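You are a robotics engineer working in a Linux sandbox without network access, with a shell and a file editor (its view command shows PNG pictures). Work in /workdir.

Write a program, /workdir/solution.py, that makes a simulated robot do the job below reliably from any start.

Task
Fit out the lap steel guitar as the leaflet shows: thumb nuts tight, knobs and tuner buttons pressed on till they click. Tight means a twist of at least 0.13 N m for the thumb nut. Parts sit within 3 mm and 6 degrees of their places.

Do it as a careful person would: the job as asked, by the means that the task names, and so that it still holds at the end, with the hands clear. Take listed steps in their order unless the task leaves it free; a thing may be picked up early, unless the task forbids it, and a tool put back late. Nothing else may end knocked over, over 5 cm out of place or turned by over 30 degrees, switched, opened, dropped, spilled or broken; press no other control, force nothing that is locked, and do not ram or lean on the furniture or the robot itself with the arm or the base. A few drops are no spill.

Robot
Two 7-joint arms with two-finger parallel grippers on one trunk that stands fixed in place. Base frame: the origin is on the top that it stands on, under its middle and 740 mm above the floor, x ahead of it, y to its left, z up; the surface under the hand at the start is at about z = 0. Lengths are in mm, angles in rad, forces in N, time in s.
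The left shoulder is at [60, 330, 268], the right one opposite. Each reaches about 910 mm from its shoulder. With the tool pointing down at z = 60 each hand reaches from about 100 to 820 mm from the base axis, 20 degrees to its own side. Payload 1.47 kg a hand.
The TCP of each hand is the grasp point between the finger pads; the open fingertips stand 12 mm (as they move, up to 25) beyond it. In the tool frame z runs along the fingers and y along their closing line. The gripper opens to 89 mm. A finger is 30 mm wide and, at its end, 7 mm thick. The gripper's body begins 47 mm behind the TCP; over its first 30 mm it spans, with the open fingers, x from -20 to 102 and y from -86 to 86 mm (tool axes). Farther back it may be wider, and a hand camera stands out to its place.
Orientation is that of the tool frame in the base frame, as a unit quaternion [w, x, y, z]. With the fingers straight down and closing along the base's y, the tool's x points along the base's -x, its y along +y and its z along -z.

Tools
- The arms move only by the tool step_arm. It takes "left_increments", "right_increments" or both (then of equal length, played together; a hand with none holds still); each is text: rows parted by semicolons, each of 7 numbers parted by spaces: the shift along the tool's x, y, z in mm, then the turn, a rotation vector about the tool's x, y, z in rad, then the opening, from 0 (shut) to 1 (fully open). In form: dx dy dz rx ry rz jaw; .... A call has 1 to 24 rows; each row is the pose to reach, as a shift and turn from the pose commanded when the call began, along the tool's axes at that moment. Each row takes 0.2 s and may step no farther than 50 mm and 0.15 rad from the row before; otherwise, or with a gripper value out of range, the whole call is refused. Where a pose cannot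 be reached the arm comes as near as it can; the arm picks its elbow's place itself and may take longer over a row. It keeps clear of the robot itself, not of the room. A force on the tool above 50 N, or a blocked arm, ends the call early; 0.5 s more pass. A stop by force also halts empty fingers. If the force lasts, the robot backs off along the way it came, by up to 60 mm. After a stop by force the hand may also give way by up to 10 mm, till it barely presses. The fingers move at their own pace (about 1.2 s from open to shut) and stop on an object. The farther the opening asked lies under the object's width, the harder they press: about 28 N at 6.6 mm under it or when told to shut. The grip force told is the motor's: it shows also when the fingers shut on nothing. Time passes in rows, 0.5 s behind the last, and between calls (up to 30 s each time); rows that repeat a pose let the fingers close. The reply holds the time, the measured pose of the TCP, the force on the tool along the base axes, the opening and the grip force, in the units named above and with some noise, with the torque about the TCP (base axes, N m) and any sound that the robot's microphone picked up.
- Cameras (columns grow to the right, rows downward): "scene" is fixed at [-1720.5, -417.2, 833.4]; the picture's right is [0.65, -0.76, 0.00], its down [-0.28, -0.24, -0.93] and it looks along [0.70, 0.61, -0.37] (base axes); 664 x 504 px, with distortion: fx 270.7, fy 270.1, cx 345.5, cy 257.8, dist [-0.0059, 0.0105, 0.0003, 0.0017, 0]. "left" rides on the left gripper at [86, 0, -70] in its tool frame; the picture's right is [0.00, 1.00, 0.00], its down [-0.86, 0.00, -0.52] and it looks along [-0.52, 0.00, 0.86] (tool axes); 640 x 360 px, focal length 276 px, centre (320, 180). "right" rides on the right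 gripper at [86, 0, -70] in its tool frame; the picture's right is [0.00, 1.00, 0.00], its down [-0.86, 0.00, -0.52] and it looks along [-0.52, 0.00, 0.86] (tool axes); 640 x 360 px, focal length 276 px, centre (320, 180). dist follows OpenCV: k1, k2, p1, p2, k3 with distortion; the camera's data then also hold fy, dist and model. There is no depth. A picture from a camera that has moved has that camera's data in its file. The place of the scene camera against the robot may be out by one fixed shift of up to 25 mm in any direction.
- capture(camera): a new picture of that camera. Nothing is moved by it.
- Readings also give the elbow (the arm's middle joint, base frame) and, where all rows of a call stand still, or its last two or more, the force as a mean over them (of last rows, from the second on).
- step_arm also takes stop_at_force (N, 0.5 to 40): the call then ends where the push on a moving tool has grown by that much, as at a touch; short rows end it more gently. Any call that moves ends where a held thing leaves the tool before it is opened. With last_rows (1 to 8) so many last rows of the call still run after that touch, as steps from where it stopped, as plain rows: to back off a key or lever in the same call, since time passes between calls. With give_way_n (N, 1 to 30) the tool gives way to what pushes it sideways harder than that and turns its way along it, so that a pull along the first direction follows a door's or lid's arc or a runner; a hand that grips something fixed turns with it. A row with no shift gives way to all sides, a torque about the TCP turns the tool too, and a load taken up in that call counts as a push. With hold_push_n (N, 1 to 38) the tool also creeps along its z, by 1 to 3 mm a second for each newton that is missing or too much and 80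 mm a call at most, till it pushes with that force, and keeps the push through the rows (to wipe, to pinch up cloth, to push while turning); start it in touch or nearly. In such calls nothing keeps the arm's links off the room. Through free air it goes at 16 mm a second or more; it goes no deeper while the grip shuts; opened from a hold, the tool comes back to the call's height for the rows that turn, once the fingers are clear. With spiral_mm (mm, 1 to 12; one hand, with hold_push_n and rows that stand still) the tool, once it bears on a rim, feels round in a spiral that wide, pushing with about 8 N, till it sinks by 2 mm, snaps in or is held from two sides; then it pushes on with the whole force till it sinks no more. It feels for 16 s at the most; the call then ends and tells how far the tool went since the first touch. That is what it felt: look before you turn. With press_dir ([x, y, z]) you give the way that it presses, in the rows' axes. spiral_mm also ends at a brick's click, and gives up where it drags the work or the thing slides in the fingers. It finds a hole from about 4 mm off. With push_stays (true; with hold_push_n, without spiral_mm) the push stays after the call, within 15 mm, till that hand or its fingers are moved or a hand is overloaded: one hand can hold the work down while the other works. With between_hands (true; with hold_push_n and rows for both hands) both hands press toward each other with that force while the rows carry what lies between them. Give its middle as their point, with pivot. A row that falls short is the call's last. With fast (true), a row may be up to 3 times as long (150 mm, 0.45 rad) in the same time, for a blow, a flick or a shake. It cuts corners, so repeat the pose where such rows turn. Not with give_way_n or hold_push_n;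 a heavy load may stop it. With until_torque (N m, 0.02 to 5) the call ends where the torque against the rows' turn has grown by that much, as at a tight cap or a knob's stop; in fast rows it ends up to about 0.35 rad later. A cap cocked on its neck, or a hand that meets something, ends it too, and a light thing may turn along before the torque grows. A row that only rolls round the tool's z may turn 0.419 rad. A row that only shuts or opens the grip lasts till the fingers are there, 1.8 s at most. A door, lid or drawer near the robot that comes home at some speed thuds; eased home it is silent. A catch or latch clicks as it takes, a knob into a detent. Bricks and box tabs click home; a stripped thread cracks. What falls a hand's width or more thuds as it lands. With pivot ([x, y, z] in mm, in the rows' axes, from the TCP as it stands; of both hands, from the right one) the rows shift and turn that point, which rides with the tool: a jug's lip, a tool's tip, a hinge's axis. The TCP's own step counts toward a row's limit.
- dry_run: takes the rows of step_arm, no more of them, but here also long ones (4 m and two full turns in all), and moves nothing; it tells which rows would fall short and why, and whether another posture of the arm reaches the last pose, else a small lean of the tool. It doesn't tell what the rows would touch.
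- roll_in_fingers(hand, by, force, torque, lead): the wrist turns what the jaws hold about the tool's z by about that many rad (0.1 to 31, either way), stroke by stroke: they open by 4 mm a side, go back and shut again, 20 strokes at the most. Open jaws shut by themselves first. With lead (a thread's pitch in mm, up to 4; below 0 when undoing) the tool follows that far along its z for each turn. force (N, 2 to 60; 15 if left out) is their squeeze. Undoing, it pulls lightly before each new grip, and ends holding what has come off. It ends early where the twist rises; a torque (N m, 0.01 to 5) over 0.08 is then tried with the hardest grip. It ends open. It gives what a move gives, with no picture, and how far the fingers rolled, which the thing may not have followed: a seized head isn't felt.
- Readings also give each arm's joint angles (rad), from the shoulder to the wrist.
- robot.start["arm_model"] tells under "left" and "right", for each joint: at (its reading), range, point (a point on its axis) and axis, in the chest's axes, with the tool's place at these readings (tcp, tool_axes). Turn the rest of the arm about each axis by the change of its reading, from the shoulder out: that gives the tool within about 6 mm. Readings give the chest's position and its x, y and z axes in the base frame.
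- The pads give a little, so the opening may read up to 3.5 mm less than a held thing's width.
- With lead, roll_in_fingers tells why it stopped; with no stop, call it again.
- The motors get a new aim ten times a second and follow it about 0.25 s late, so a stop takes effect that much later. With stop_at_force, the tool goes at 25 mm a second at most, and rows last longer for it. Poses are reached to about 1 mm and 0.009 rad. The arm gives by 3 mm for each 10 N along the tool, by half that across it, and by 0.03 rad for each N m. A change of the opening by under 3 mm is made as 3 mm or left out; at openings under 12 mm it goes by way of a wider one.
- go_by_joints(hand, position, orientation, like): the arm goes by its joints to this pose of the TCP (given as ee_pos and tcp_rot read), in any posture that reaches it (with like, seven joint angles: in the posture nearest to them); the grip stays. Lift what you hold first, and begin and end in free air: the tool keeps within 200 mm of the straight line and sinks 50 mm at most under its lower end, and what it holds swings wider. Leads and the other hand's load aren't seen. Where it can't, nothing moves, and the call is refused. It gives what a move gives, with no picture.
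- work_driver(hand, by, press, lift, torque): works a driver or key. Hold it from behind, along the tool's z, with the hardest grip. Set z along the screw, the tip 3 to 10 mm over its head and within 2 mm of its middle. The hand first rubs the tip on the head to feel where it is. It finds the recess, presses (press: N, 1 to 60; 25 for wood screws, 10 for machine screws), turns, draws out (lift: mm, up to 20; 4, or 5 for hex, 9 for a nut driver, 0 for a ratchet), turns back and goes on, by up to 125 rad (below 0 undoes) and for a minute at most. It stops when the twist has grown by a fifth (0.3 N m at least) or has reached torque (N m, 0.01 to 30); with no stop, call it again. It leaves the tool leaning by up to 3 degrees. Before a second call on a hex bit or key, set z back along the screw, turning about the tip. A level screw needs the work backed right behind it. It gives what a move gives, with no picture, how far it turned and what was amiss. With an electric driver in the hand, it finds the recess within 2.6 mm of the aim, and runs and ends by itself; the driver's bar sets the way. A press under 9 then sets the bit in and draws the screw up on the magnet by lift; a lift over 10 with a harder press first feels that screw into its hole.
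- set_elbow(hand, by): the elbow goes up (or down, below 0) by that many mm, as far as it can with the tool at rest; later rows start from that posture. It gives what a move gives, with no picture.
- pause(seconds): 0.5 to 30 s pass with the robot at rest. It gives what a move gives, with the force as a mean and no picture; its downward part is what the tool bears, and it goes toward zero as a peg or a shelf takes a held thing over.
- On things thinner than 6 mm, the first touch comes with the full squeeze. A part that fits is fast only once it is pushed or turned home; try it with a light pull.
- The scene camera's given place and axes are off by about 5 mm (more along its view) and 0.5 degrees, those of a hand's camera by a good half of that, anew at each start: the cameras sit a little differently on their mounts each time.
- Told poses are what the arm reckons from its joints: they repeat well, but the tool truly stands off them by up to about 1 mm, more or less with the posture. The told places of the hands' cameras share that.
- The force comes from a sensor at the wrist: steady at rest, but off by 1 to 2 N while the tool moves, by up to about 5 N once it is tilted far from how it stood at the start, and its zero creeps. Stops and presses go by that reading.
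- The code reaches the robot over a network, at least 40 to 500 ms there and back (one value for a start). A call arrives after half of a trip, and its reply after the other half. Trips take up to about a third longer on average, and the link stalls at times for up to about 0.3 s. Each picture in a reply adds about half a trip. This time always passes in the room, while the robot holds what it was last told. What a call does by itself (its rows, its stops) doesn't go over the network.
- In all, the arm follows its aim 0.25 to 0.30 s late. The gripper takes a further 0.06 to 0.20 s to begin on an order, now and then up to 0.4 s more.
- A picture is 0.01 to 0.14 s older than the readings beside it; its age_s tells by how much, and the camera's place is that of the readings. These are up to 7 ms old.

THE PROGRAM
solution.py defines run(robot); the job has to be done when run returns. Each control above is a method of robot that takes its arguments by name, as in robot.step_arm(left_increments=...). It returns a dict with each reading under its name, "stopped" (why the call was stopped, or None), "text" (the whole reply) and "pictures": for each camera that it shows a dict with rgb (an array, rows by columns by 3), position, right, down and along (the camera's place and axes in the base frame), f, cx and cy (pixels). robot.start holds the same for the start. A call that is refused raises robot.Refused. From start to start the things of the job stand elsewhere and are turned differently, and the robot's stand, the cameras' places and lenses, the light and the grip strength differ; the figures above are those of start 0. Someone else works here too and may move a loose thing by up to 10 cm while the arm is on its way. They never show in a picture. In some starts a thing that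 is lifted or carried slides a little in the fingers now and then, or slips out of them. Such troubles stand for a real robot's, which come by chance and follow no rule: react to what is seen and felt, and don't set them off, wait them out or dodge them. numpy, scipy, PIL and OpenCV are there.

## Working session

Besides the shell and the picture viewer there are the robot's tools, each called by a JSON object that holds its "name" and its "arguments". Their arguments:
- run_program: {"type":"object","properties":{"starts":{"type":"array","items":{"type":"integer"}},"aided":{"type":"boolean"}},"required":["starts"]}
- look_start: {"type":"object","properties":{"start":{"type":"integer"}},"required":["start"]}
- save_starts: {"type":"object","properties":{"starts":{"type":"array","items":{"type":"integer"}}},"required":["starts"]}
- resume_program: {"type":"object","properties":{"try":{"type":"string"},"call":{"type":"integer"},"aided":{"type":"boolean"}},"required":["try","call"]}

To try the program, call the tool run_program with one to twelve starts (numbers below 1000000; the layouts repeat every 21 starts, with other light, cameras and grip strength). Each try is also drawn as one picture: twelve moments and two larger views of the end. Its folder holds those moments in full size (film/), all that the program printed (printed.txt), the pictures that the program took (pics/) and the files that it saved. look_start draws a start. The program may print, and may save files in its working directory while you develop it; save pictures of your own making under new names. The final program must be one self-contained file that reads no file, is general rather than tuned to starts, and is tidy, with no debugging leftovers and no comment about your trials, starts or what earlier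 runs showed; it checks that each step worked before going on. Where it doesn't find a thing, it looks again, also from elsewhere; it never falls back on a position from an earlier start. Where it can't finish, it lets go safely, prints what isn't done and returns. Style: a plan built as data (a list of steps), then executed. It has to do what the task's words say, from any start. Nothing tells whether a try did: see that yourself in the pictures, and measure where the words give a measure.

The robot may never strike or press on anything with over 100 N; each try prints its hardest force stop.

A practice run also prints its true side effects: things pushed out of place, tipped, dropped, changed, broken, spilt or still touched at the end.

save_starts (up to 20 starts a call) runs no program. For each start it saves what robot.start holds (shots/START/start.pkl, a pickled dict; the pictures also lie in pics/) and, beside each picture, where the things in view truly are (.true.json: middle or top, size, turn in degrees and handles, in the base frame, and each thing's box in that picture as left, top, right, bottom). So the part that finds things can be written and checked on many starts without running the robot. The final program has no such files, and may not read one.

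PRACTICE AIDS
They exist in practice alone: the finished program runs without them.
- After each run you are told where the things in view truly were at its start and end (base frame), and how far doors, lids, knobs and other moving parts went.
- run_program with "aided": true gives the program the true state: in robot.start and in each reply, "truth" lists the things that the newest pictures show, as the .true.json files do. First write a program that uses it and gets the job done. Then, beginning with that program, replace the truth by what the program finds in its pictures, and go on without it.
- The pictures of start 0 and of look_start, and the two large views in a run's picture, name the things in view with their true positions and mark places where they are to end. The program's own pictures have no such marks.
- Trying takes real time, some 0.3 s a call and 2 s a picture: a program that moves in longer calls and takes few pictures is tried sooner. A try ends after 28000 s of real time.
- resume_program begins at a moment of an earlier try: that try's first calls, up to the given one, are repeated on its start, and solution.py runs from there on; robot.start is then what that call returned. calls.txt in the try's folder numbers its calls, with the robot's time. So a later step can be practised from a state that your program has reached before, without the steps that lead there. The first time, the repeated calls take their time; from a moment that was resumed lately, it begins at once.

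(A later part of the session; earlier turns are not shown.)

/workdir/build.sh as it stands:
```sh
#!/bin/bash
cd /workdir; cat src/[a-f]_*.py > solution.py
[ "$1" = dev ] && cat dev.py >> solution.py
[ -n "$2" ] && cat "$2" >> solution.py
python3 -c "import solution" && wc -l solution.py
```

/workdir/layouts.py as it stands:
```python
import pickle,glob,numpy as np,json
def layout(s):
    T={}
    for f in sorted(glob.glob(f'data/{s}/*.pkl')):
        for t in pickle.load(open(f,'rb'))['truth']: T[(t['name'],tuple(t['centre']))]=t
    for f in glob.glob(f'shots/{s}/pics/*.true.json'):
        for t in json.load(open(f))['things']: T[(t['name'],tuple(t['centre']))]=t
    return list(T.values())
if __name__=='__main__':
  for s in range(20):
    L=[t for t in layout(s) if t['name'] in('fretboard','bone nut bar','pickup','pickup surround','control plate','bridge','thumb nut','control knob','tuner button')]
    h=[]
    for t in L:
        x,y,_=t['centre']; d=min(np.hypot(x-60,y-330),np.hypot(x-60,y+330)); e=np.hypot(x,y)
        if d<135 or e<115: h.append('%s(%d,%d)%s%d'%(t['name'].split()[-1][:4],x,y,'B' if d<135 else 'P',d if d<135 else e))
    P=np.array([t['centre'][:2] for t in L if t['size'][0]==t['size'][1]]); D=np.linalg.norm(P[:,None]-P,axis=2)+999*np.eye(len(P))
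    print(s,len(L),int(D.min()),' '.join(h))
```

```bash
cd /workdir && sed -n 331,700p src/f_job.py; cat dev.py; cat brief.sh
```

```text
        """Picks a part up. Tells False, with the hand clear, if the part does not lie where it was thought to."""
        arm, part = grip.arm, grip.part
        self.last_grip = grip
        self.bring(arm, grip.start)
        arm.set_jaw(grip.opening)
        if not self.still_there(grip, 4) or pick_cost(grip, self.bench.obstacles(part)) == NO_WAY:
            return False
        arm.set_jaw(grip.opening)
        arm.move(grip.start)
        if not arm.reaches(grip.tool):
            raise Trouble("the part is out of reach")
        if not arm.move(grip.tool, 5, stop_at_force=5):
            if offset(arm.pose, grip.tool)[0] > 2.5:
                raise Trouble("the fingers met something on the way down")
            arm.shift(0.7 * UP)
        if not self.still_there(grip, 2.5):
            arm.rise(grip.way)
            return False

        arm.set_jaw(0)
        if not -4 < arm.opening - grip.width < 1.5:
            arm.set_jaw(grip.opening)
            raise Trouble("the fingers did not close on the part")
        x, _, z = (inverse(grip.tool) @ arm.pose)[:3, 3]
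        grip.hold = grip.hold @ pose(x, 0, z)
        arm.load = grip
        arm.rise(grip.way)
        return True

    def fit(self, step):
        """Gets a part for the step into a hand that can bring it to its seat, and sets it in."""
        for _ in range(8):
            self.check_time()
            self.search(step)
            if step in self.bench.fitted:
                return
            grip, seat = self.choose(step)
            if self.take(grip):
                if seat is not None:
                    return self.set_in(step, grip, seat)
                self.set_aside(grip, step)
        raise Trouble(f"the {step.shape.name} could not be got into a good grip")

    # ---- setting down

    def lower(self, grip, T, entry, rest=0.0):
        """Lowers a held part toward the pose T till it bears on something. Tells how far above its rest it stays."""
        arm = grip.arm
        near = shifted(T, (entry + 3) * UP) @ grip.hold
        arm.move(grip.above(T))
        if arm.move(near, 5, stop_at_force=4) and offset(arm.pose, near)[0] > 0.3:
            arm.move(near)
        for force in (3, 8, 13):
            arm.move(shifted(T, (rest - 6) * UP) @ grip.hold, 1.5, stop_at_force=force)
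            gap = (arm.pose @ inverse(grip.hold))[2, 3] - T[2, 3] - rest
            if gap < 1.2 or (force > 3 and gap + rest > entry - 1):
                break
        return gap

    def let_go(self, grip):
        arm = grip.arm
        grip.part.pose, arm.load = arm.pose @ inverse(grip.hold), None
        arm.set_jaw(grip.width + 8)
        arm.rise(grip.way, CLEAR_HEIGHT + 8)

    def put_down(self, grip, T):
        """Leaves a held part at the pose T. One that is let go tilted has to be looked at anew."""
        part = grip.part
        self.bring(grip.arm, grip.above(T))
        if self.lower(grip, T, entry=3) > 4:
            raise Trouble("the part met something on its way down")
        self.let_go(grip)
        if grip.leaves is None:
            part.pose = pose(*part.pose[:2, 3], T[2, 3], yaw_of(part.pose))
        else:
            part.lost = True

    def set_aside(self, grip, step):
        """Puts a held part down on a free spot."""
        bench = self.bench
        bench.follow_held(grip, grip.arm.look())
        spot = free_spot(grip, self.arms, bench.body.pose @ step.seat, bench.obstacles(grip.part), RELAY_AREA,
                         bench.rests.get(step.shape, []))
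        if spot is None:
            raise Trouble("there is no free spot on the table")
        self.put_down(grip, spot)

    def put_down_here(self, grip):
        grip.arm.shift(-grip.lowest(grip.arm.pose @ inverse(grip.hold)) * UP, 5, stop_at_force=4)
        self.let_go(grip)

    def line_up(self, grip, seat):
        """Brings a held part over its seat. A long part hides the body, and is held to one side for the look."""
        bench, arm = self.bench, grip.arm
        aside = [-75 * (grip.part.shape.size[0] > 200), 0, 0]
        for _ in range(4):
            outlook = shifted(grip.above(bench.body.pose @ seat), aside)
            self.bring(arm, outlook)
            view = arm.look()
            if not bench.follow_held(grip, view):
                raise Trouble("the part does not sit in the fingers as it should")
            bench.follow_body(view)
            if max(offset(outlook, shifted(grip.above(bench.body.pose @ seat), aside))) < 5:
                return
        raise Trouble("the part and its seat do not keep still")

    def set_in(self, step, grip, seat):
        bench, arm = self.bench, grip.arm
        arm.clicked = False
        for attempt in range(4):
            self.line_up(grip, seat)
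            T = bench.body.pose @ seat
            gap = self.lower(grip, T, step.entry, step.rest)
            if gap > SEATED and attempt:
                arm.follow([arm.pose] * 2, hold_push_n=8, spiral_mm=3)
                gap = (arm.pose @ inverse(grip.hold))[2, 3] - T[2, 3] - step.rest
            if self.start_thread(grip) if step.fasten == "screw" else gap < SEATED:
                break
            arm.rise(UP)
        else:
            raise Trouble(f"the {step.shape.name} does not go onto its seat")
        self.let_go(grip)
        bench.loose.remove(grip.part)
        bench.fitted[step], grip.part.pose = grip.part, shifted(T, step.rest * UP)
        self.fastened.discard(step)
        if step.fasten == "press" and arm.clicked:
            self.fastened.add(step)
        self.check(step, [arm.look()])

    def check(self, step, views=()):
        """Gives a view, one of these or a new one, that shows the step's part in its place. If none does, it is lost."""
        bench, part = self.bench, self.bench.fitted[step]

        def all_views():
            yield from views
            yield from self.look_at(part.shape, part.pose)

        for view in all_views():
            with suppress(Trouble):
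                bench.follow_body(view)
            if bench.in_place(step, view):
                return view
        part.lost = True
        bench.loose.append(bench.fitted.pop(step))
        raise Trouble(f"the {step.shape.name} is not in its place")

    # ---- fastening

    def start_thread(self, grip):
        """Turns a held nut a little way onto its stud. Tells whether it then withstands a light pull."""
        arm = grip.arm
        nut = arm.pose @ inverse(grip.hold)
        arm.follow([nut @ pose(yaw=-turn) @ grip.hold for turn in range(8, 137, 8)], hold_push_n=3)
        return not arm.shift(5 * UP, 0.8, stop_at_force=3)

    def over(self, step, tips, opening):
        """Brings a hand over a fitted part. Gives it, and its pose with the fingertips `tips` mm above the part's seat."""
        part, seat, options = self.bench.fitted[step], self.bench.body.pose @ step.seat, []
        for arm in self.arms:
            cost, T = placing(next(upright_grips(arm, part)), alike(part.shape, seat), self.bench.obstacles(part))
            options.append((cost + 10 * arm.parked, arm, T))
        _, arm, T = min(options, key=lambda option: option[0])
        if T is None:
            raise Trouble(f"there is no room for the hand at the {part.shape.name}")
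        x, y, z = seat[:3, 3]
        self.bring(arm, tool_pose(x, y, CLEAR_HEIGHT + 8 + fingertip(opening), yaw_of(T)))
        arm.set_jaw(opening)
        return arm, tool_pose(x, y, z + tips + fingertip(opening), yaw_of(T))

    def screw(self, step):
        """Turns a nut down its stud till the twist has risen to the torque."""
        arm, T = self.over(step, step.rest + step.shape.grip_height, step.shape.size[0] + 8)
        for _ in range(6):
            if not arm.move(frame(arm.pose[:3, :3], T[:3, 3]), 5, stop_at_force=5):
                raise Trouble("the fingers met something on the way to the nut")
            reply = arm.call("roll_in_fingers", hand=arm.side, by=31, force=15, torque=TIGHT_TORQUE, lead=THREAD_PITCH / 2)
            arm.jaw = arm.opening
            if reply["stopped"]:
                break
            T[2, 3] = max(T[2, 3] - 3, step.seat[2, 3] + 9 + fingertip(arm.opening))
        arm.rise(UP, CLEAR_HEIGHT + 8)
        if "twist" not in (reply["stopped"] or ""):
            raise Trouble("the nut did not come tight")
        return arm

    def press(self, step):
        """Presses on top of a part with shut fingers till it clicks, and takes off any sideways push meanwhile."""
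        arm, T = self.over(step, step.shape.size[2], 0)
        unloaded, pushed, arm.clicked = arm.force, np.zeros(3), False
        if arm.move(shifted(T, -5 * UP), 2, stop_at_force=3) or arm.pose[2, 3] - T[2, 3] > step.rest + 3:
            raise Trouble("the top of the part is not where it should be")
        for _ in range(12):
            force = arm.force - unloaded
            if arm.clicked or force[2] > HARDEST_PRESS:
                break
            push = np.r_[0.25 * force[:2], -min(7, HARDEST_PRESS + 3 - force[2]) / STIFFNESS]
            arm.shift(push)
            pushed += push
        arm.shift(5 * UP - pushed, 8)
        arm.rise(UP, CLEAR_HEIGHT + 8)
        if not arm.clicked:
            raise Trouble("no click was heard")
        return arm

    # ---- the steps

    def done(self, step):
        return step in self.bench.fitted and (not step.fasten or step in self.fastened)

    def carry_out(self, step):
        self.shunned = []
        for attempt in range(ATTEMPTS):
            try:
                self.check_time()
                if attempt and step in self.bench.fitted:
                    self.check(step)
                if step not in self.bench.fitted:
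                    self.fit(step)
                if not self.done(step):
                    arm = getattr(self, step.fasten)(step)
                    self.fastened.add(step)
                    self.bench.fitted[step].pose = self.bench.body.pose @ step.seat
                    self.check(step, [arm.look()])
                return
            except Trouble as trouble:
                print(f"Trouble with {step}: {trouble}.")
                self.recover(step)
                if step.shape in self.sought_in_vain:
                    return

    def recover(self, step):
        """Gets the hands up and empty. The grip that failed is shunned, and its part is looked at anew."""
        grip, self.last_grip = self.last_grip, None
        if grip:
            self.shunned.append((grip.arm, grip.origin @ grip.hold))
        for arm in self.arms:
            for way_out in (lambda: self.set_aside(grip, step), lambda: self.put_down(grip, grip.origin),
                            lambda: self.put_down_here(grip)):
                with suppress(Trouble):
                    arm.rise(-arm.pose[:3, 2])
                with suppress(Trouble):
                    if arm.load:
                        way_out()
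        if grip and grip.part in self.bench.loose:
            grip.part.lost = True

    def review(self):
        """Looks over the guitar once more, since work on one part may have disturbed another."""
        views = []
        for step in list(self.bench.fitted):
            if not any(self.bench.in_place(step, view) for view in views):
                with suppress(Trouble):
                    views.append(self.check(step))

    def work(self):
        """Runs through the plan, and again for what is left undone."""
        for round_number in range(len(VIEWPOINTS)):
            try:
                self.survey(round_number)
                break
            except Trouble as trouble:
                print(f"Trouble with the survey: {trouble}.")
        else:
            return
        for _ in range(PASSES):
            self.sought_in_vain.clear()
            for step in PLAN:
                if not self.done(step) and all(self.done(other) for other in PLAN if other.shape is step.needs):
                    self.carry_out(step)
            self.review()
            if all(map(self.done, PLAN)):
                return


def run(robot):
    job = Job(robot)
    job.work()
    job.clear_out()
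    print("\n".join(f"Not done: {step}." for step in PLAN if not job.done(step)) or "The guitar is fitted out.")


# ===== practice wrapper (never part of the final program) =====
import pickle as _pk, time as _tm, traceback as _tb, sys as _sys
np.set_printoptions(suppress=True, precision=2, linewidth=200)
_S = dict(n=0, t=0.0, pic=0, truth=[], job=None, t0=_tm.time())
class _Budget(BaseException): pass
def _log(*a): print('[%3d %6.1f]' % (_S['n'], _S['t']), *a, flush=True)
def _p(T): return '(%.1f %.1f %.1f y%.1f t%.1f)' % (*T[:3, 3], yaw_of(T), tilt_of(T))
def _err(shape, T):
    name = 'lap steel body' if shape is BODY else shape.name
    c = apply(T, [0, 0, 30] if shape is BODY else shape.middle); L = [t for t in _S['truth'] or [] if t['name'] == name]
    if not L: return ''
    t = min(L, key=lambda t: np.linalg.norm(c - t['centre']))
    return 'err%s tilt %s' % ((c - t['centre']).round(1), t['tilt'])
class _Bot:
    def __init__(s, r): s.r = r; s.start = r.start; s.Refused = r.Refused; _S['t'] = r.start['time']
    def __getattr__(s, name):
        def f(**kw):
            _S['n'] += 1
            if _S['n'] > DEV_CALLS or _S['t'] > DEV_TIME: raise _Budget()
            try: r = getattr(s.r, name)(**kw)
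            except s.Refused as e: _log('REFUSED', name, str(e)[:300]); _S['n'] -= 1; raise
            if r.get('time'): _S['t'] = r['time']
            if r.get('pictures'): _S['truth'] = r.get('truth'); _S['last'] = r['pictures']
            x = ' | '.join(l for l in r['text'].split('\n') if not l.split(':')[0].startswith(('left_', 'right_', 'chest', 'time', 'stops so far')) and 'allow a turn' not in l and 'head pan' not in l and 'every row is in' not in l)
            if name != 'capture' and x.strip(' |') and not ('changed by as much' in x and len(x) < 220 and 'heard' not in x): _log('  ~', name, x[:400])
            return r
        return f
def _wrap(cls, name, show):
    g = getattr(cls, name)
    def f(self, *a, **k):
        c = _tm.process_time()
        try: out = g(self, *a, **k)
        except Trouble as e: _log('  !', name, e); raise
        m = show(self, out, *a, **k); c = _tm.process_time() - c
        if m is not None: _log(' ', name, m, '(cpu %.1f)' % c if c > 1.5 else '')
        return out
    setattr(cls, name, f)
def _look(arm, view):
    _S['pic'] += 1; b = _S['job'].bench; pic = _S['last'][arm.side]
    st = lambda p: (p.shape.name, p.pose)
    _pk.dump(dict(pic=pic, side=arm.side, opening=arm.opening, mount=arm.mount, bias=arm.camera_bias, table=arm.table_colour, truth=_S['truth'], n=_S['n'],
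                  body=b.body and b.body.pose, loose=[st(p) for p in b.loose if not p.lost], fitted=[st(p) for p in b.fitted.values()], scenery=b.scenery,
                  load=arm.load and (arm.load.part.shape.name, arm.load.hold)), open('v%03d.pkl' % _S['n'], 'wb'))
_wrap(Arm, 'look', _look)
_wrap(Arm, 'go', lambda arm, o, goal, q: None if np.abs(q - arm.joints).max() < .2 and offset(goal, arm.pose)[0] < 2 else '%s %s wanted %s got %s %s' % (arm.side, _p(goal), q, arm.joints, _p(arm.pose)))
_loc2 = locate_twice
def locate_twice(shape, guess, view, others, narrow, wide, axes=np.eye(3)):
    s = _loc2(shape, guess, view, others, narrow, wide, axes); m = shape.middle if shape is not BODY else apply(inverse(guess), view.tool[:3, 3] * [1, 1, 0] + [0, 0, 40])
    _log('    see', shape.name, 'fit %.2f share %.2f' % (s.fit, s.share), 'd', (apply(s.pose, m) - apply(guess, m)) @ axes, np.degrees(rotation_rad(s.pose @ inverse(guess))) @ axes, _err(shape, s.pose)); return s
_find = find
def find(shape, views, *a, **k):
    F = _find(shape, views, *a, **k)
    _log('    find', shape.name, len(views), ' ; '.join('%s %.2f(f%.2f s%.2f c%.2f) %s' % (_p(s.pose), s.score, s.fit, s.share, s.colour, _err(shape, s.pose)) for s in F)); return F
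def _inplace(b, ok, step, view):
    part = b.fitted[step]; s = locate(part.shape, part.pose, [view], b.things(part), [1, 1, 1, 1, 1, 0.7])
    return '%s fit %.2f share %.2f col %.2f d %s %.1fdeg %s' % (ok, s.fit, s.share, s.colour, s.pose[:3, 3] - part.pose[:3, 3], offset(s.pose, part.pose)[1], _err(part.shape, part.pose))
_wrap(Bench, 'in_place', _inplace)
_wrap(Bench, 'follow_body', lambda b, o, v: '%s %s' % (_p(b.body.pose), _err(BODY, b.body.pose)))
_wrap(Bench, 'find_body', lambda b, s, *a: '%s fit %.2f share %.2f %s' % (_p(s.pose), s.fit, s.share, _err(BODY, s.pose)))
_wrap(Job, 'survey', lambda j, o, *a: 'body %s %s mounts %s' % (_p(j.bench.body.pose), _err(BODY, j.bench.body.pose), [(inverse(CAMERA) @ a.mount)[:3, 3] for a in j.arms]))
_wrap(Job, 'choose', lambda j, o, step: '%s %s at %s tool %s lean %d w %d open %d %s' % (o[0].arm.side, step.shape.name, _p(o[0].part.pose), _p(o[0].tool), o[0].slant / 1.4, o[0].width, o[0].opening, 'RELAY %d' % o[0].relays if o[1] is None else ''))
_wrap(Job, 'take', lambda j, o, g: '%s opening %.1f' % (o, g.arm.opening))
_wrap(Job, 'lower', lambda j, gap, g, T, *a, **k: 'gap %.2f at %s off %s F %s%s' % (gap, _p(T), (g.arm.pose @ inverse(g.hold))[:2, 3] - T[:2, 3], g.arm.force, '  <<<<< HIGH' if gap > 1.2 else ''))
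_wrap(Job, 'start_thread', lambda j, o, g: '%s bottom %.1f F %s' % (o, (g.arm.pose @ inverse(g.hold))[2, 3], g.arm.force))
_wrap(Job, 'carry_out', lambda j, o, step: '%s %s  ======== real %.0f s' % (step, j.done(step), _tm.time() - _S['t0']))
_wrap(Bench, 'candidates', lambda b, L, shape, views, *a: '%s %d views: ' % (shape.name, len(views)) + ' ; '.join('%s ev%.2f(f%.2f s%.2f c%.2f) %s' % (_p(s.pose), s.evidence, s.fit, s.share, s.colour, _err(shape, s.pose)) for s in L[:3]))
_wrap(Bench, 'add', lambda b, o, p: '%s %s %s' % (p.shape.name, _p(p.pose), 'loose' if p in b.loose else 'FITTED'))
_wrap(Job, 'review', lambda j, o: 'left: %s' % [str(s) for s in PLAN if not j.done(s)])
_shift = Arm.shift
def _sh(arm, by, *a, **k):
    o = _shift(arm, by, *a, **k)
    if _sys._getframe(1).f_code.co_name == 'press' and arm.clicked and by[2] < 0: _log('      press', _p(arm.pose), arm.force)
    return o
Arm.shift = _sh
_init = Job.__init__
def _i(j, r): _init(j, r); _S['job'] = j
Job.__init__ = _i
_run = run
DEV_TIME, DEV_CALLS = 2000, 1000
def run(robot):
    try: _run(_Bot(robot))
    except _Budget: print('BUDGET EXHAUSTED')
    _log('end; real %.0f s' % (_tm.time() - _S['t0']))
#!/bin/bash
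# the notable lines of a run
grep -E "Trouble|Not done|HIGH|  ! |  ~ |REFUSED|take False|in_place False|start_thread|BUDGET|survey|fitted out|end;|  go |Error|error|find [a-z ]+ [0-9]+ *$" "$1"/printed.txt | grep -v "heard: snap$" | cut -c1-${2:-220}
```

```bash
cd /workdir && cat t_fall2.py off.py && nproc && ./build.sh dev
```

```text
from off import *
CASES=[('024_start10',(165,167,169),BUTTON,(325,136)),('024_start10',(171,173,175),BUTTON,(325,136)),('024_start10',(191,193,195),THUMB_NUT,(360,-460)),('024_start10',(144,146,148),THUMB_NUT,(179,-359)),
('024_start10',(210,212,214),PICKUP,(168,-223)),('024_start10',(125,127,129),PICKUP,(168,-223)),('024_start10',(210,212,214,217,220),KNOB,(279,-230)),('024_start10',(49,51,53),NUT_BAR,(254,71)),('024_start10',(55,57,59),NUT_BAR,(254,71)),
('024_start3',(49,51,53),NUT_BAR,(197,203)),('024_start3',(55,57,59),NUT_BAR,(197,203)),('024_start3',(159,161,163),BRIDGE,(217,-214)),('024_start3',(138,140,142),PICKUP,(190,-90)),('024_start3',(253,255,257),BUTTON,(311,422)),
('024_start3',(253,255,257),BUTTON,(257,412)),('024_start3',(253,255,257),BUTTON,(318,371)),('022_start1',(48,50,52),FRETBOARD,(294,100)),('024_start10',(242,244,246),FRETBOARD,(271,48))]
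def truth_at(run,shape,xy):
    for f in sorted(glob.glob(f'runs/{run}/v*.pkl'))[::-1]:
        for t in pickle.load(open(f,'rb'))['truth'] or []:
            if t['name']==shape.name and math.dist(t['centre'][:2],xy)<2.5: return t
if __name__=='__main__':
  for i,(run,ns,shape,xy) in enumerate(CASES):
    if sys.argv[1:] and str(i) not in sys.argv[1:]: continue
    V=[rv(run,n) for n in ns]; b=V[0].b; t=truth_at(run,shape,xy); t0=time.time()
    r=35 if shape.round else 100; S=find_fallen(shape,V,b.things(),(xy[0]-r,xy[1]-r,xy[0]+r,xy[1]+r))
    print(i,run,ns,shape.name,t['centre'],'tilt',t['tilt'],'%d guesses %.0fs'%(len(S),time.time()-t0)); shown=[]
    for s in S:
        if len(shown)<3 and all(angle_between(s.pose[:3,2],o.pose[:3,2])>20 or math.dist(apply(s.pose,shape.middle),apply(o.pose,shape.middle))>4 for o in shown):
            shown.append(s); print('     err',(apply(s.pose,shape.middle)-t['centre']).round(1),'tilt %.0f dir %.0f'%(angle_between(s.pose[:3,2],UP),math.degrees(math.atan2(s.pose[1,2],s.pose[0,2]))),'ev %.2f fit %.2f share %.2f col %.2f'%(s.evidence,s.fit,s.share,s.colour))
# offline helpers
import numpy as np,pickle,glob,time,os,sys
exec(''.join(open(f).read() for f in sorted(glob.glob('src/[a-f]_*.py'))))
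np.set_printoptions(suppress=True,precision=2,linewidth=170)
from layouts import layout
SH={s.name:s for s in(FRETBOARD,SURROUND,PICKUP,BRIDGE,PLATE,NUT_BAR,KNOB,THUMB_NUT,BUTTON)}
CAL=pickle.load(open('cal.pkl','rb'))
class Stub:
    def __init__(s,side): s.side=side; s.opening=88.8; s.camera_bias=np.zeros(3); s.mount=CAMERA.copy(); s.table_colour=np.float32([.28,.38,4.77]); s.b=[]
def load(f,arms):
    d=pickle.load(open(f,'rb')); a=arms[d.get('side') or ('left' if 'L' in f.split('/')[-1] else 'right')]; a.opening=d.get('opening',88.8); v=View(a,d['pic']); v.d=d; v.name=f
    return v
def views_of(s,files):
    arms={k:Stub(k) for k in('left','right')}
    for k,a in arms.items(): a.mount,a.camera_bias,a.table_colour=CAL[s][1][k]
    return [load(f,arms) for f in files]
def truepose(t):
    yaw=t['yaw']+(90 if t['size'][1]>t['size'][0] else 0)+(180 if t['name']=='fretboard' else 0)
    return pose(*t['centre'][:2],t['foot_top_z'][0],yaw)
def draw(v,items,S=3,others=joined()):
    im=cv2.resize(v.d['pic']['rgb'][:,:,::-1],None,fx=S,fy=S,interpolation=cv2.INTER_CUBIC); im=(255*(im/255)**.75).astype('u1')
    for sh,T in items:
        for u in v.project(v.visible(moved(T,sh.edges),others)[:,:3]): cv2.circle(im,tuple(np.int32((u+.5)*S)),int(S>1),(0,255,0),-1)
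    return im
ALL={**SH,**{s.name:s for s in BYSTANDERS},'body':BODY}
def rv(run,n):
    """a saved view of a practice run, with the bench as it was"""
    d=pickle.load(open(glob.glob(f'runs/{run}*/v{n:03d}.pkl')[0],'rb')); a=Stub(d['side']); a.opening=d['opening']; a.mount=d['mount']; a.camera_bias=d['bias']; a.table_colour=d['table']
    v=View(a,d['pic']); v.d=d; b=v.b=Bench(); b.scenery=d['scenery']
    if d['body'] is not None: b.body=Part(BODY,d['body'])
    b.loose=[Part(ALL[n],T) for n,T in d['loose']]; b.fitted={i:Part(ALL[n],T) for i,(n,T) in enumerate(d['fitted'])}
    v.held=None
    if d['load']:
        T=v.tool@inverse(d['load'][1]); v.held=min((p for p in b.loose if p.shape.name==d['load'][0]),key=lambda p:np.linalg.norm(p.pose[:3,3]-T[:3,3])); v.held.pose=T
    return v
def show(run,ns,out='v/m.png',S=1,cols=2,crop=None,marks=True):
    ims=[]
    for n in ns:
        v=rv(run,n); b=v.b; im=cv2.resize(v.d['pic']['rgb'][:,:,::-1],None,fx=S,fy=S,interpolation=cv2.INTER_CUBIC); im=(255*(im/255)**.75).astype('u1')
        if marks:
            for p in [b.body,*b.loose,*b.fitted.values()]:
                if p is not None:
                    for u in v.project(v.visible(moved(p.pose,p.shape.edges),b.things(p))[:,:3]): cv2.circle(im,tuple(np.int32((u+.5)*S)),int(S>1.5),(0,255,0),-1)
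            m=cv2.resize(v.uncovered(joined()),None,fx=S,fy=S); im[cv2.Canny((m*255).astype('u1'),50,100)>0]=(0,0,255)
        if crop: im=im[int(crop[1]*S):int(crop[3]*S),int(crop[0]*S):int(crop[2]*S)]
        im=np.ascontiguousarray(im); cv2.putText(im,str(n),(3,14),0,.5,(0,255,255),1); ims.append(im)
    while len(ims)%cols: ims.append(ims[0]*0)
    cv2.imwrite(out,np.vstack([np.hstack(ims[i:i+cols]) for i in range(0,len(ims),cols)]))
2
1876 solution.py
```

{"name": "run_program", "arguments": {"starts": [18,19], "aided": true}}

```text
start 18: the program ran to its end; ended at 993 s after 697 calls; force stops 0; side effects: none; picture: runs/026_start18/film.png
truly, at the start (base frame, mm): fretboard middle [210.0, 185.0, 15.0], turned -90.0 degrees; pickup middle [193.0, -92.0, 15.0], turned 9.0 degrees; pickup surround middle [193.0, -212.0, 5.0], turned 1.0 degrees; control plate middle [112.0, -214.0, 14.0], turned -102.0 degrees; bridge middle [188.0, -365.0, 9.0], turned -7.0 degrees; leaflet middle [522.0, -5.0, 133.0], turned -90.0 degrees; lap steel body middle [322.0, 5.0, 30.0], turned -90.0 degrees; tin of wax middle [280.0, -520.0, 16.0], turned -90.0 degrees
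truly, at the end (base frame, mm): fretboard middle [322.0, 38.0, 43.0], turned -90.0 degrees; bone nut bar middle [322.0, 250.0, 44.0], turned -90.0 degrees; pickup middle [321.0, -268.0, 41.0], turned -90.0 degrees; pickup surround middle [322.0, -268.0, 45.0], turned -90.0 degrees; control plate middle [386.0, -242.0, 42.0], turned -90.0 degrees; bridge middle [188.0, -365.0, 9.0], turned -7.0 degrees; thumb nut middle [27.0, -185.0, 7.0], turned -119.0 degrees; thumb nut middle [264.0, -411.0, 7.0], turned -126.0 degrees; control knob middle [386.0, -272.0, 54.0], turned -116.0 degrees; control knob middle [386.0, -212.0, 54.0], turned -155.0 degrees; tuner button middle [294.0, 290.0, 59.0], turned -59.0 degrees; tuner button middle [294.0, 326.0, 59.0], turned -122.0 degrees; tuner button middle [294.0, 362.0, 59.0], turned 45.0 degrees; tuner button middle [350.0, 362.0, 59.0], turned -147.0 degrees; tuner button middle [350.0, 326.0, 59.0], turned -87.0 degrees; tuner button middle [350.0, 290.0, 59.0], turned -95.0 degrees
alse fit 0.00 share 0.00 col 0.00 d [0. 0. 0.] 0.0deg err[ 0.1  0.1 -0.7] tilt 0 
[690  987.9]     see body fit 0.86 share 0.79 d [ 0.15 -0.54  0.2 ] [-0.    0.   -0.01] 
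[690  987.9]   follow_body (321.4 4.5 -0.2 y-0.1 t0.0)  
[690  987.9]   in_place True fit 0.76 share 0.77 col 0.81 d [-0.05  0.24  0.21] 0.5deg err[ 0.1 -0.5 -0.7] tilt 0 
[690  987.9]   in_place False fit 0.00 share 0.00 col 0.00 d [0. 0. 0.] 0.0deg err[-0.8 -0.6 -0.2] tilt 0 
[690  987.9]   in_place False fit 0.69 share 0.27 col 1.00 d [0.11 0.04 0.27] 0.2deg err[-0.8 -0.6 -0.2] tilt 0 
[692  989.6]     see body fit 0.82 share 0.76 d [0.11 0.03 0.1 ] [-0.01 -0.   -0.01] 
[692  989.6]   follow_body (321.5 4.3 -0.2 y-0.1 t0.0)  
[692  989.6]   in_place True fit 0.80 share 0.70 col 1.00 d [0.42 0.66 0.58] 1.3deg err[-0.8 -0.8 -0.2] tilt 0 
[692  989.6]   in_place False fit 0.00 share 0.00 col 0.00 d [0. 0. 0.] 0.0deg err[-0.8 -0.7 -0.7] tilt 0 
[692  989.6]   in_place True fit 0.90 share 0.67 col 1.00 d [0.56 0.32 1.44] 0.5deg err[-0.8 -0.7 -0.7] tilt 0 
[692  989.6]   in_place False fit 0.00 share 0.00 col 0.00 d [0. 0. 0.] 0.0deg err[-0.8 -0.8 -0.2] tilt 0 
[692  989.6]   in_place True fit 0.80 share 1.01 col 0.06 d [0.34 0.2  0.46] 0.1deg err[-0.8 -0.8 -0.2] tilt 0 
[692  989.6]   in_place False fit 0.00 share 0.00 col 0.00 d [0. 0. 0.] 0.0deg err[-0.8 -0.8  0.4] tilt 0 
[692  989.6]   in_place True fit 0.70 share 1.01 col 0.97 d [0.34 0.31 1.22] 0.6deg err[-0.8 -0.8  0.4] tilt 0 
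[692  989.6]   in_place True fit 0.81 share 0.81 col 0.92 d [-0.43  0.31  1.21] 1.0deg err[-0.  -0.7 -0.7] tilt 0 
[692  989.6]   in_place True fit 0.83 share 0.83 col 0.86 d [-0.02  0.31  0.77] 0.7deg err[-0.1 -0.7 -0.7] tilt 0 
[692  989.6]   in_place True fit 0.77 share 0.93 col 0.86 d [0.05 0.25 0.79] 0.6deg err[-0.1 -0.7 -0.7] tilt 0 
[692  989.6]   in_place True fit 0.83 share 0.82 col 1.00 d [-0.12  0.23  0.76] 0.8deg err[-0.  -0.6 -0.7] tilt 0 
[692  989.6]   in_place True fit 0.84 share 0.86 col 0.98 d [0.17 0.4  0.7 ] 0.7deg err[-0.1 -0.6 -0.7] tilt 0 
[692  989.6]   in_place True fit 0.78 share 0.93 col 0.86 d [0.33 0.4  0.48] 0.8deg err[-0.1 -0.6 -0.7] tilt 0 
[692  989.6]   review left: ['the bridge at (0, -337) on the body', 'the thumb nut at (-30, -337) on the body', 'the thumb nut at (30, -337) on the body'] (cpu 1.6)
Not done: the bridge at (0, -337) on the body.
Not done: the thumb nut at (-30, -337) on the body.
Not done: the thumb nut at (30, -337) on the body.
[693  992.5] end; real 895 s

start 19: the program ran to its end; ended at 1176 s after 521 calls; force stops 0; side effects: none; picture: runs/026_start19/film.png
truly, at the start (base frame, mm): fretboard middle [260.0, 35.0, 15.0], turned -90.0 degrees; bone nut bar middle [173.0, -124.0, 12.0], turned 18.0 degrees; pickup middle [254.0, -226.0, 15.0], turned -11.0 degrees; pickup surround middle [188.0, -334.0, 5.0], turned -15.0 degrees; control plate middle [107.0, -218.0, 14.0], turned -61.0 degrees; bridge middle [239.0, -484.0, 9.0], turned 13.0 degrees; control knob middle [197.0, -200.0, 9.0], turned -123.0 degrees; control knob middle [182.0, -247.0, 9.0], turned -108.0 degrees; tuner button middle [144.0, 187.0, 10.0], turned -69.0 degrees; tuner button middle [110.0, 81.0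, 10.0], turned -104.0 degrees; tuner button middle [191.0, 94.0, 10.0], turned -95.0 degrees; tuner button middle [149.0, -29.0, 10.0], turned -82.0 degrees; tuner button middle [111.0, -84.0, 10.0], turned -74.0 degrees; tuner button middle [190.0, -70.0, 10.0], turned -84.0 degrees; leaflet middle [591.0, -111.0, 133.0], turned -90.0 degrees; lap steel body middle [372.0, -145.0, 30.0], turned -90.0 degrees
truly, at the end (base frame, mm): fretboard middle [371.0, -112.0, 43.0], turned -90.0 degrees; bone nut bar middle [371.0, 100.0, 44.0], turned 90.0 degrees; pickup middle [372.0, -418.0, 41.0], turned -90.0 degrees; pickup surround middle [371.0, -418.0, 45.0], turned 90.0 degrees; control plate middle [435.0, -392.0, 42.0], turned -90.0 degrees; bridge middle [371.0, -482.0, 48.0], turned 90.0 degrees; thumb nut middle [341.0, -482.0, 59.0], turned -40.0 degrees; thumb nut middle [401.0, -482.0, 59.0], turned -48.0 degrees; control knob middle [435.0, -362.0, 54.0], turned 162.0 degrees; control knob middle [435.0, -422.0, 54.0], turned -169.0 degrees; tuner button middle [344.0, 140.0, 59.0], turned -70.0 degrees; tuner button middle [344.0, 212.0, 59.0], turned -44.0 degrees; tuner button middle [400.0, 212.0, 59.0], turned -50.0 degrees; tuner button middle [400.0, 176.0, 59.0], turned -67.0 degrees; tuner button middle [344.0, 176.0, 59.0], turned -44.0 degrees; tuner button middle [400.0, 140.0, 59.0], turned -69.0 degrees
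lse fit 0.00 share 0.00 col 0.00 d [0. 0. 0.] 0.0deg err[-0.4  0.6  0.7] tilt 0 
[519 1172.6]   in_place True fit 0.76 share 0.62 col 1.00 d [ 0.14 -0.28  0.54] 1.2deg err[-0.4  0.6  0.7] tilt 0 
[519 1172.6]   in_place False fit 0.00 share 0.00 col 0.00 d [0. 0. 0.] 0.0deg err[-0.4  0.6  0.2] tilt 0 
[519 1172.6]   in_place False fit 0.00 share 0.00 col 0.00 d [0. 0. 0.] 0.0deg err[-0.4  0.6  0.2] tilt 0 
[519 1172.6]   in_place True fit 0.82 share 0.93 col 0.90 d [-0.04 -0.15 -0.26] 0.5deg err[-0.4  0.6  0.2] tilt 0 
[519 1172.6]   in_place False fit 0.00 share 0.00 col 0.00 d [0. 0. 0.] 0.0deg err[-0.4  0.6  0.2] tilt 0 
[519 1172.6]   in_place False fit 0.00 share 0.00 col 0.00 d [0. 0. 0.] 0.0deg err[-0.4  0.6  0.2] tilt 0 
[519 1172.6]   in_place True fit 0.72 share 1.00 col 0.87 d [0.16 0.02 0.29] 0.7deg err[-0.4  0.6  0.2] tilt 0 
[519 1172.6]   in_place True fit 0.77 share 0.63 col 0.91 d [ 0.15 -0.18  0.27] 0.6deg err[-0.4  0.6  0.2] tilt 0 
[519 1172.6]   in_place True fit 0.80 share 0.43 col 0.75 d [ 0.06 -0.21  0.35] 0.4deg err[-0.4  0.6  0.2] tilt 0 
[519 1172.6]   in_place False fit 0.00 share 0.00 col 0.00 d [0. 0. 0.] 0.0deg err[-1.3  0.6 -0.3] tilt 0 
[519 1172.6]   in_place True fit 0.76 share 0.94 col 0.71 d [ 0.47  0.18 -0.21] 0.6deg err[-1.3  0.6 -0.3] tilt 0 
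[519 1172.6]   in_place False fit 0.00 share 0.00 col 0.00 d [0. 0. 0.] 0.0deg err[-1.3  0.6 -0.3] tilt 0 
[519 1172.6]   in_place True fit 0.84 share 0.95 col 0.71 d [ 1.07 -0.17  0.28] 0.3deg err[-1.3  0.6 -0.3] tilt 0 
[519 1172.6]   in_place False fit 0.00 share 0.00 col 0.00 d [0. 0. 0.] 0.0deg err[-1.3  0.6 -0.3] tilt 0 
[519 1172.6]   in_place True fit 0.79 share 0.96 col 0.73 d [ 1.12 -0.41  0.6 ] 0.2deg err[-1.3  0.6 -0.3] tilt 0 
[519 1172.6]   in_place False fit 0.00 share 0.00 col 0.00 d [0. 0. 0.] 0.0deg err[-1.3  0.6 -0.3] tilt 0 
[519 1172.6]   in_place True fit 0.72 share 0.93 col 0.75 d [ 0.55  0.45 -0.04] 0.4deg err[-1.3  0.6 -0.3] tilt 0 
[519 1172.6]   in_place False fit 0.00 share 0.00 col 0.00 d [0. 0. 0.] 0.0deg err[-1.3  0.6 -0.3] tilt 0 
[519 1172.6]   in_place True fit 0.76 share 0.94 col 0.78 d [ 0.55  0.61 -0.3 ] 0.6deg err[-1.3  0.6 -0.3] tilt 0 
[519 1172.6]   in_place False fit 0.00 share 0.00 col 0.00 d [0. 0. 0.] 0.0deg err[-1.3  0.6 -0.3] tilt 0 
[519 1172.6]   in_place True fit 0.71 share 0.94 col 0.85 d [ 0.92 -0.09  0.02] 0.3deg err[-1.3  0.6 -0.3] tilt 0 
[519 1172.6]   review left: [] 
The guitar is fitted out.
[520 1175.6] end; real 983 s
```

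```bash
cd /workdir && sed -i 's/|in_place False//' brief.sh && ./brief.sh runs/026_start18 200 | head -60; grep -n "bridge" runs/026_start18/printed.txt | cut -c1-250 | head -30; echo; ./brief.sh runs/026_start19 200
```

```text
[ 34   46.5]   survey body (321.7 5.1 -0.0 y-0.1 t0.0) err[-0.3  0.1 -0. ] tilt 0 mounts [array([-4.06,  0.62,  5.85]), array([-2.09,  1.81, -2.82])] (cpu 19.4)
[115  176.3]   take False opening 50.7 
[136  202.8]   take False opening 42.1 
[140  206.5]   ~ dry_run right hand would fall short: row 8, 9 (row 8: the arm would meet the robot's body; short by 9.0 mm and 0.0 rad; no clear posture reaches the last pose from here; it does with 
[140  206.5]   ! take the part is out of reach
Trouble with the bridge at (0, -337) on the body: the part is out of reach.
[152  225.5]   ~ dry_run right hand would fall short: row 8, 9 (row 8: the arm would meet the robot's body; short by 11.0 mm and 0.0 rad; no clear posture reaches the last pose from here; it does with
[152  225.5]   ! take the part is out of reach
Trouble with the bridge at (0, -337) on the body: the part is out of reach.
[164  243.1]   ~ dry_run right hand would fall short: row 7, 8, 9 (row 7: the arm would meet the robot's body; short by 5.0 mm and 0.0 rad; no clear posture reaches the last pose from here; it does wi
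[164  243.1]   ! take the part is out of reach
Trouble with the bridge at (0, -337) on the body: the part is out of reach.
[176  261.3]   ~ dry_run right hand would fall short: row 8, 9 (row 8: the arm would meet the robot's body; short by 9.0 mm and 0.0 rad; no clear posture reaches the last pose from here; it does with 
[176  261.3]   ! take the part is out of reach
Trouble with the bridge at (0, -337) on the body: the part is out of reach.
[188  280.8]   ~ dry_run right hand would fall short: row 7, 8, 9 (row 7: the arm would meet the robot's body; short by 5.0 mm and 0.0 rad; no clear posture reaches the last pose from here; it does wi
[188  280.8]   ! take the part is out of reach
Trouble with the bridge at (0, -337) on the body: the part is out of reach.
[200  299.5]   ~ dry_run right hand would fall short: row 8, 9 (row 8: the arm would meet the robot's body; short by 11.0 mm and 0.0 rad; no clear posture reaches the last pose from here; it does with
[200  299.5]   ! take the part is out of reach
Trouble with the bridge at (0, -337) on the body: the part is out of reach.
[262  382.0]   ~ step_arm heard: snap | stopped in row 10 (right hand): the force on the tool changed by as much as was asked; the commanded pose now lies on the row's line, as far along as the tool g
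[417  580.7] REFUSED go_by_joints it found no way there; nothing moved
[418  588.0]   ~ step_arm left hand out of reach, approached as far as the arm can: row 6 (row 6: the arm would meet the robot's body; short by 8.0 mm and 0.07 rad)
[418  588.0]   ! go a pose was out of reach
[418  588.0]   ! take a pose was out of reach
Trouble with the tuner button at (-28, 321) on the body: a pose was out of reach.
[470  658.1]   ! take there is no clear way for the hand
Trouble with the tuner button at (-28, 285) on the body: there is no clear way for the hand.
[473  662.5] REFUSED go_by_joints it found no way there; nothing moved
[473  666.0]   go left (37.8 233.0 128.6 y-60.0 t165.0) wanted [ 1.23 -1.37  0.3   3.12  0.35  1.64  0.19] got [ 1.43 -1.33  0.1   3.13  0.19  1.59  0.37] (38.0 233.7 128.2 y-60.0 t165.0) 
[475  666.0] REFUSED go_by_joints it found no way there; nothing moved
[477  670.1] REFUSED go_by_joints it found no way there; nothing moved
[478  678.8]   ~ step_arm left hand out of reach, approached as far as the arm can: row 9 (row 9: the arm would meet the robot's body; short by 5.0 mm and 0.017 rad)
[478  678.8]   ! go a pose was out of reach
[542  770.2]   ~ dry_run right hand would fall short: row 8, 9 (row 8: the arm would meet the robot's body; short by 9.0 mm and 0.0 rad; no clear posture reaches the last pose from here; it does with 
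[542  770.2]   ! take the part is out of reach
Trouble with the bridge at (0, -337) on the body: the part is out of reach.
[552  786.1]   take False opening 41.6 
[556  789.4]   ~ dry_run right hand would fall short: row 8, 9 (row 8: the arm would meet the robot's body; short by 11.0 mm and 0.0 rad; no clear posture reaches the last pose from here; it does with
[556  789.4]   ! take the part is out of reach
Trouble with the bridge at (0, -337) on the body: the part is out of reach.
[568  806.0]   ~ dry_run right hand would fall short: row 7, 8, 9 (row 7: the arm would meet the robot's body; short by 5.0 mm and 0.0 rad; no clear posture reaches the last pose from here; it does wi
[568  806.0]   ! take the part is out of reach
Trouble with the bridge at (0, -337) on the body: the part is out of reach.
[580  823.1]   ~ dry_run right hand would fall short: row 8, 9 (row 8: the arm would meet the robot's body; short by 11.0 mm and 0.0 rad; no clear posture reaches the last pose from here; it does with
[580  823.1]   ! take the part is out of reach
Trouble with the bridge at (0, -337) on the body: the part is out of reach.
[592  840.9]   ~ dry_run right hand would fall short: row 7, 8, 9 (row 7: the arm would meet the robot's body; short by 5.0 mm and 0.0 rad; no clear posture reaches the last pose from here; it does wi
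[592  840.9]   ! take the part is out of reach
Trouble with the bridge at (0, -337) on the body: the part is out of reach.
[604  859.6]   ~ dry_run right hand would fall short: row 8, 9 (row 8: the arm would meet the robot's body; short by 11.0 mm and 0.0 rad; no clear posture reaches the last pose from here; it does with
[604  859.6]   ! take the part is out of reach
Trouble with the bridge at (0, -337) on the body: the part is out of reach.
[623  887.5]   ~ dry_run right hand would fall short: row 8, 9 (row 8: the arm would meet the robot's body; short by 11.0 mm and 0.0 rad; no clear posture reaches the last pose from here; it does with
[623  887.5]   ! take the part is out of reach
Trouble with the bridge at (0, -337) on the body: the part is out of reach.
[635  906.8]   ~ dry_run right hand would fall short: row 8, 9 (row 8: the arm would meet the robot's body; short by 11.0 mm and 0.0 rad; no clear posture reaches the last pose from here; it does with
[635  906.8]   ! take the part is out of reach
Trouble with the bridge at (0, -337) on the body: the part is out of reach.
7:[ 34   46.5]     find bridge 8 (188.0 -364.7 0.0 y83.2 t0.0) 0.67(f0.67 s4.28 c0.89) err[-0.   0.3 -0.5] tilt 0
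78:[133  198.2]   choose right bridge at (188.0 -364.7 0.0 y83.2 t0.0) tool (189.2 -354.4 32.0 y-96.8 t150.0) lean 30 w 26 open 42  
79:[136  202.8]     find bridge 1 (187.6 -364.0 -0.0 y83.0 t0.0) 0.76(f0.76 s0.88 c0.84) err[-0.4  1.  -0.5] tilt 0
81:[136  202.8]   choose right bridge at (187.6 -364.0 -0.0 y83.0 t0.0) tool (187.8 -362.1 32.0 y-97.0 t150.0) lean 30 w 26 open 42  
82:[138  205.1]     find bridge 1 (187.5 -364.2 -0.0 y83.0 t0.0) 0.75(f0.75 s0.88 c0.84) err[-0.5  0.8 -0.5] tilt 0
85:Trouble with the bridge at (0, -337) on the body: the part is out of reach.
86:[147  214.4]   candidates bridge 3 views: (188.4 -364.9 0.6 y82.6 t1.2) ev0.95(f0.72 s2.93 c0.87) err[0.3 0.  0.1] tilt 0 (cpu 4.6)
87:[147  214.4]   add bridge (188.0 -364.8 0.0 y82.9 t0.0) loose 
88:[147  214.4]   choose right bridge at (188.0 -364.8 0.0 y82.9 t0.0) tool (188.2 -362.9 32.0 y-97.1 t150.0) lean 30 w 26 open 42  
89:[150  224.2]     find bridge 1 (187.4 -364.3 0.0 y83.1 t0.0) 0.76(f0.76 s0.88 c0.84) err[-0.6  0.7 -0.5] tilt 0
92:Trouble with the bridge at (0, -337) on the body: the part is out of reach.
93:[159  233.3]   candidates bridge 3 views: (188.1 -364.7 0.3 y83.0 t0.8) ev1.05(f0.76 s2.93 c0.86) err[-0.   0.3 -0.3] tilt 0 (cpu 4.1)
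94:[159  233.3]   add bridge (187.8 -364.6 0.0 y83.1 t0.0) loose 
95:[159  233.3]   choose right bridge at (187.8 -364.6 0.0 y83.1 t0.0) tool (191.6 -333.2 32.0 y83.1 t150.0) lean 30 w 26 open 42 RELAY 0 
96:[162  241.8]     find bridge 1 (188.2 -364.6 -0.0 y83.1 t0.0) 0.77(f0.77 s0.88 c0.95) err[ 0.2  0.4 -0.5] tilt 0
99:Trouble with the bridge at (0, -337) on the body: the part is out of reach.
100:[171  250.9]   candidates bridge 3 views: (188.3 -364.8 0.4 y82.7 t1.3) ev0.89(f0.70 s2.93 c0.86) err[ 0.2  0.1 -0.1] tilt 0 (cpu 4.1)
101:[171  250.9]   add bridge (187.9 -364.7 0.0 y82.9 t0.0) loose 
102:[171  250.9]   choose right bridge at (187.9 -364.7 0.0 y82.9 t0.0) tool (188.2 -362.7 32.0 y-97.1 t150.0) lean 30 w 26 open 42  
103:[174  260.0]     find bridge 1 (187.2 -365.6 0.0 y83.1 t0.0) 0.72(f0.72 s0.88 c0.87) err[-0.8 -0.6 -0.5] tilt 0
106:Trouble with the bridge at (0, -337) on the body: the part is out of reach.
107:[183  268.7]   candidates bridge 3 views: (187.7 -364.7 0.0 y83.0 t0.5) ev0.98(f0.73 s3.00 c0.83) err[-0.2  0.2 -0.5] tilt 0 (cpu 4.9)
108:[183  268.7]   add bridge (187.8 -364.7 -0.0 y83.1 t0.0) loose 
109:[183  268.7]   choose right bridge at (187.8 -364.7 -0.0 y83.1 t0.0) tool (191.6 -333.4 32.0 y83.1 t150.0) lean 30 w 26 open 42 RELAY 0 
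110:[186  279.4]     find bridge 1 (188.2 -365.1 -0.0 y83.2 t0.0) 0.79(f0.79 s0.88 c0.91) err[ 0.2 -0.1 -0.5] tilt 0
113:Trouble with the bridge at (0, -337) on the body: the part is out of reach.
114:[195  288.8]   candidates bridge 3 views: (187.5 -364.9 0.1 y83.1 t0.3) ev1.07(f0.76 s3.00 c0.84) err[-0.4  0.1 -0.4] tilt 0 (cpu 4.8)
115:[195  288.8]   add bridge (187.6 -364.9 0.0 y83.1 t0.0) loose 
116:[195  288.8]   choose right bridge at (187.6 -364.9 0.0 y83.1 t0.0) tool (187.8 -362.9 32.0 y-96.9 t150.0) lean 30 w 26 open 42  
117:[198  298.2]     find bridge 1 (187.6 -364.2 -0.0 y82.9 t0.0) 0.74(f0.74 s0.88 c0.84) err[-0.4  0.8 -0.5] tilt 0

[ 34   61.1]   survey body (371.7 -144.8 -0.0 y0.0 t0.0)  mounts [array([-0.05,  0.91, -2.51]), array([-0.02,  0.59, -5.74])] (cpu 20.5)
[118  224.9] REFUSED go_by_joints it found no way there; nothing moved
[118  228.4]   go right (357.2 -417.6 106.0 y-180.0 t150.0) wanted [-0.16 -0.56  0.    3.12  0.9   0.1   2.1 ] got [-0.41 -0.56  0.31  3.07  1.25  0.22  1.86] (357.2 -417.0 106.4 y180.0 t149.7) 
[177  330.2]   start_thread True bottom 56.5 F [0.5 0.2 0.2] 
[183  402.4]   ~ roll_in_fingers fingers rolled: 19.199 | strokes: 7
[185  465.5]   ~ roll_in_fingers fingers rolled: 15.708 | strokes: 6
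[187  487.4]   ~ roll_in_fingers fingers rolled: 0.017 | strokes: 2 | stopped: the twist at the wrist rose to the torque asked for
[223  550.4]   start_thread True bottom 56.6 F [ 3.2  1.3 -1.3] 
[229  621.6]   ~ roll_in_fingers fingers rolled: 18.326 | strokes: 7
[231  683.2]   ~ roll_in_fingers fingers rolled: 15.708 | strokes: 6
[233  719.0]   ~ roll_in_fingers fingers rolled: 3.019 | strokes: 4 | stopped: the twist at the wrist rose to the torque asked for
[513 1162.5]   go left (371.9 -75.5 237.5 y90.0 t165.0) wanted [ 0.85 -0.    0.    2.08  0.22  0.88  2.3 ] got [ 0.58 -0.    0.27  2.08  0.23  0.88  2.29] (371.8 -75.3 237.5 y90.0 t165.0) 
The guitar is fitted out.
[520 1175.6] end; real 983 s
```

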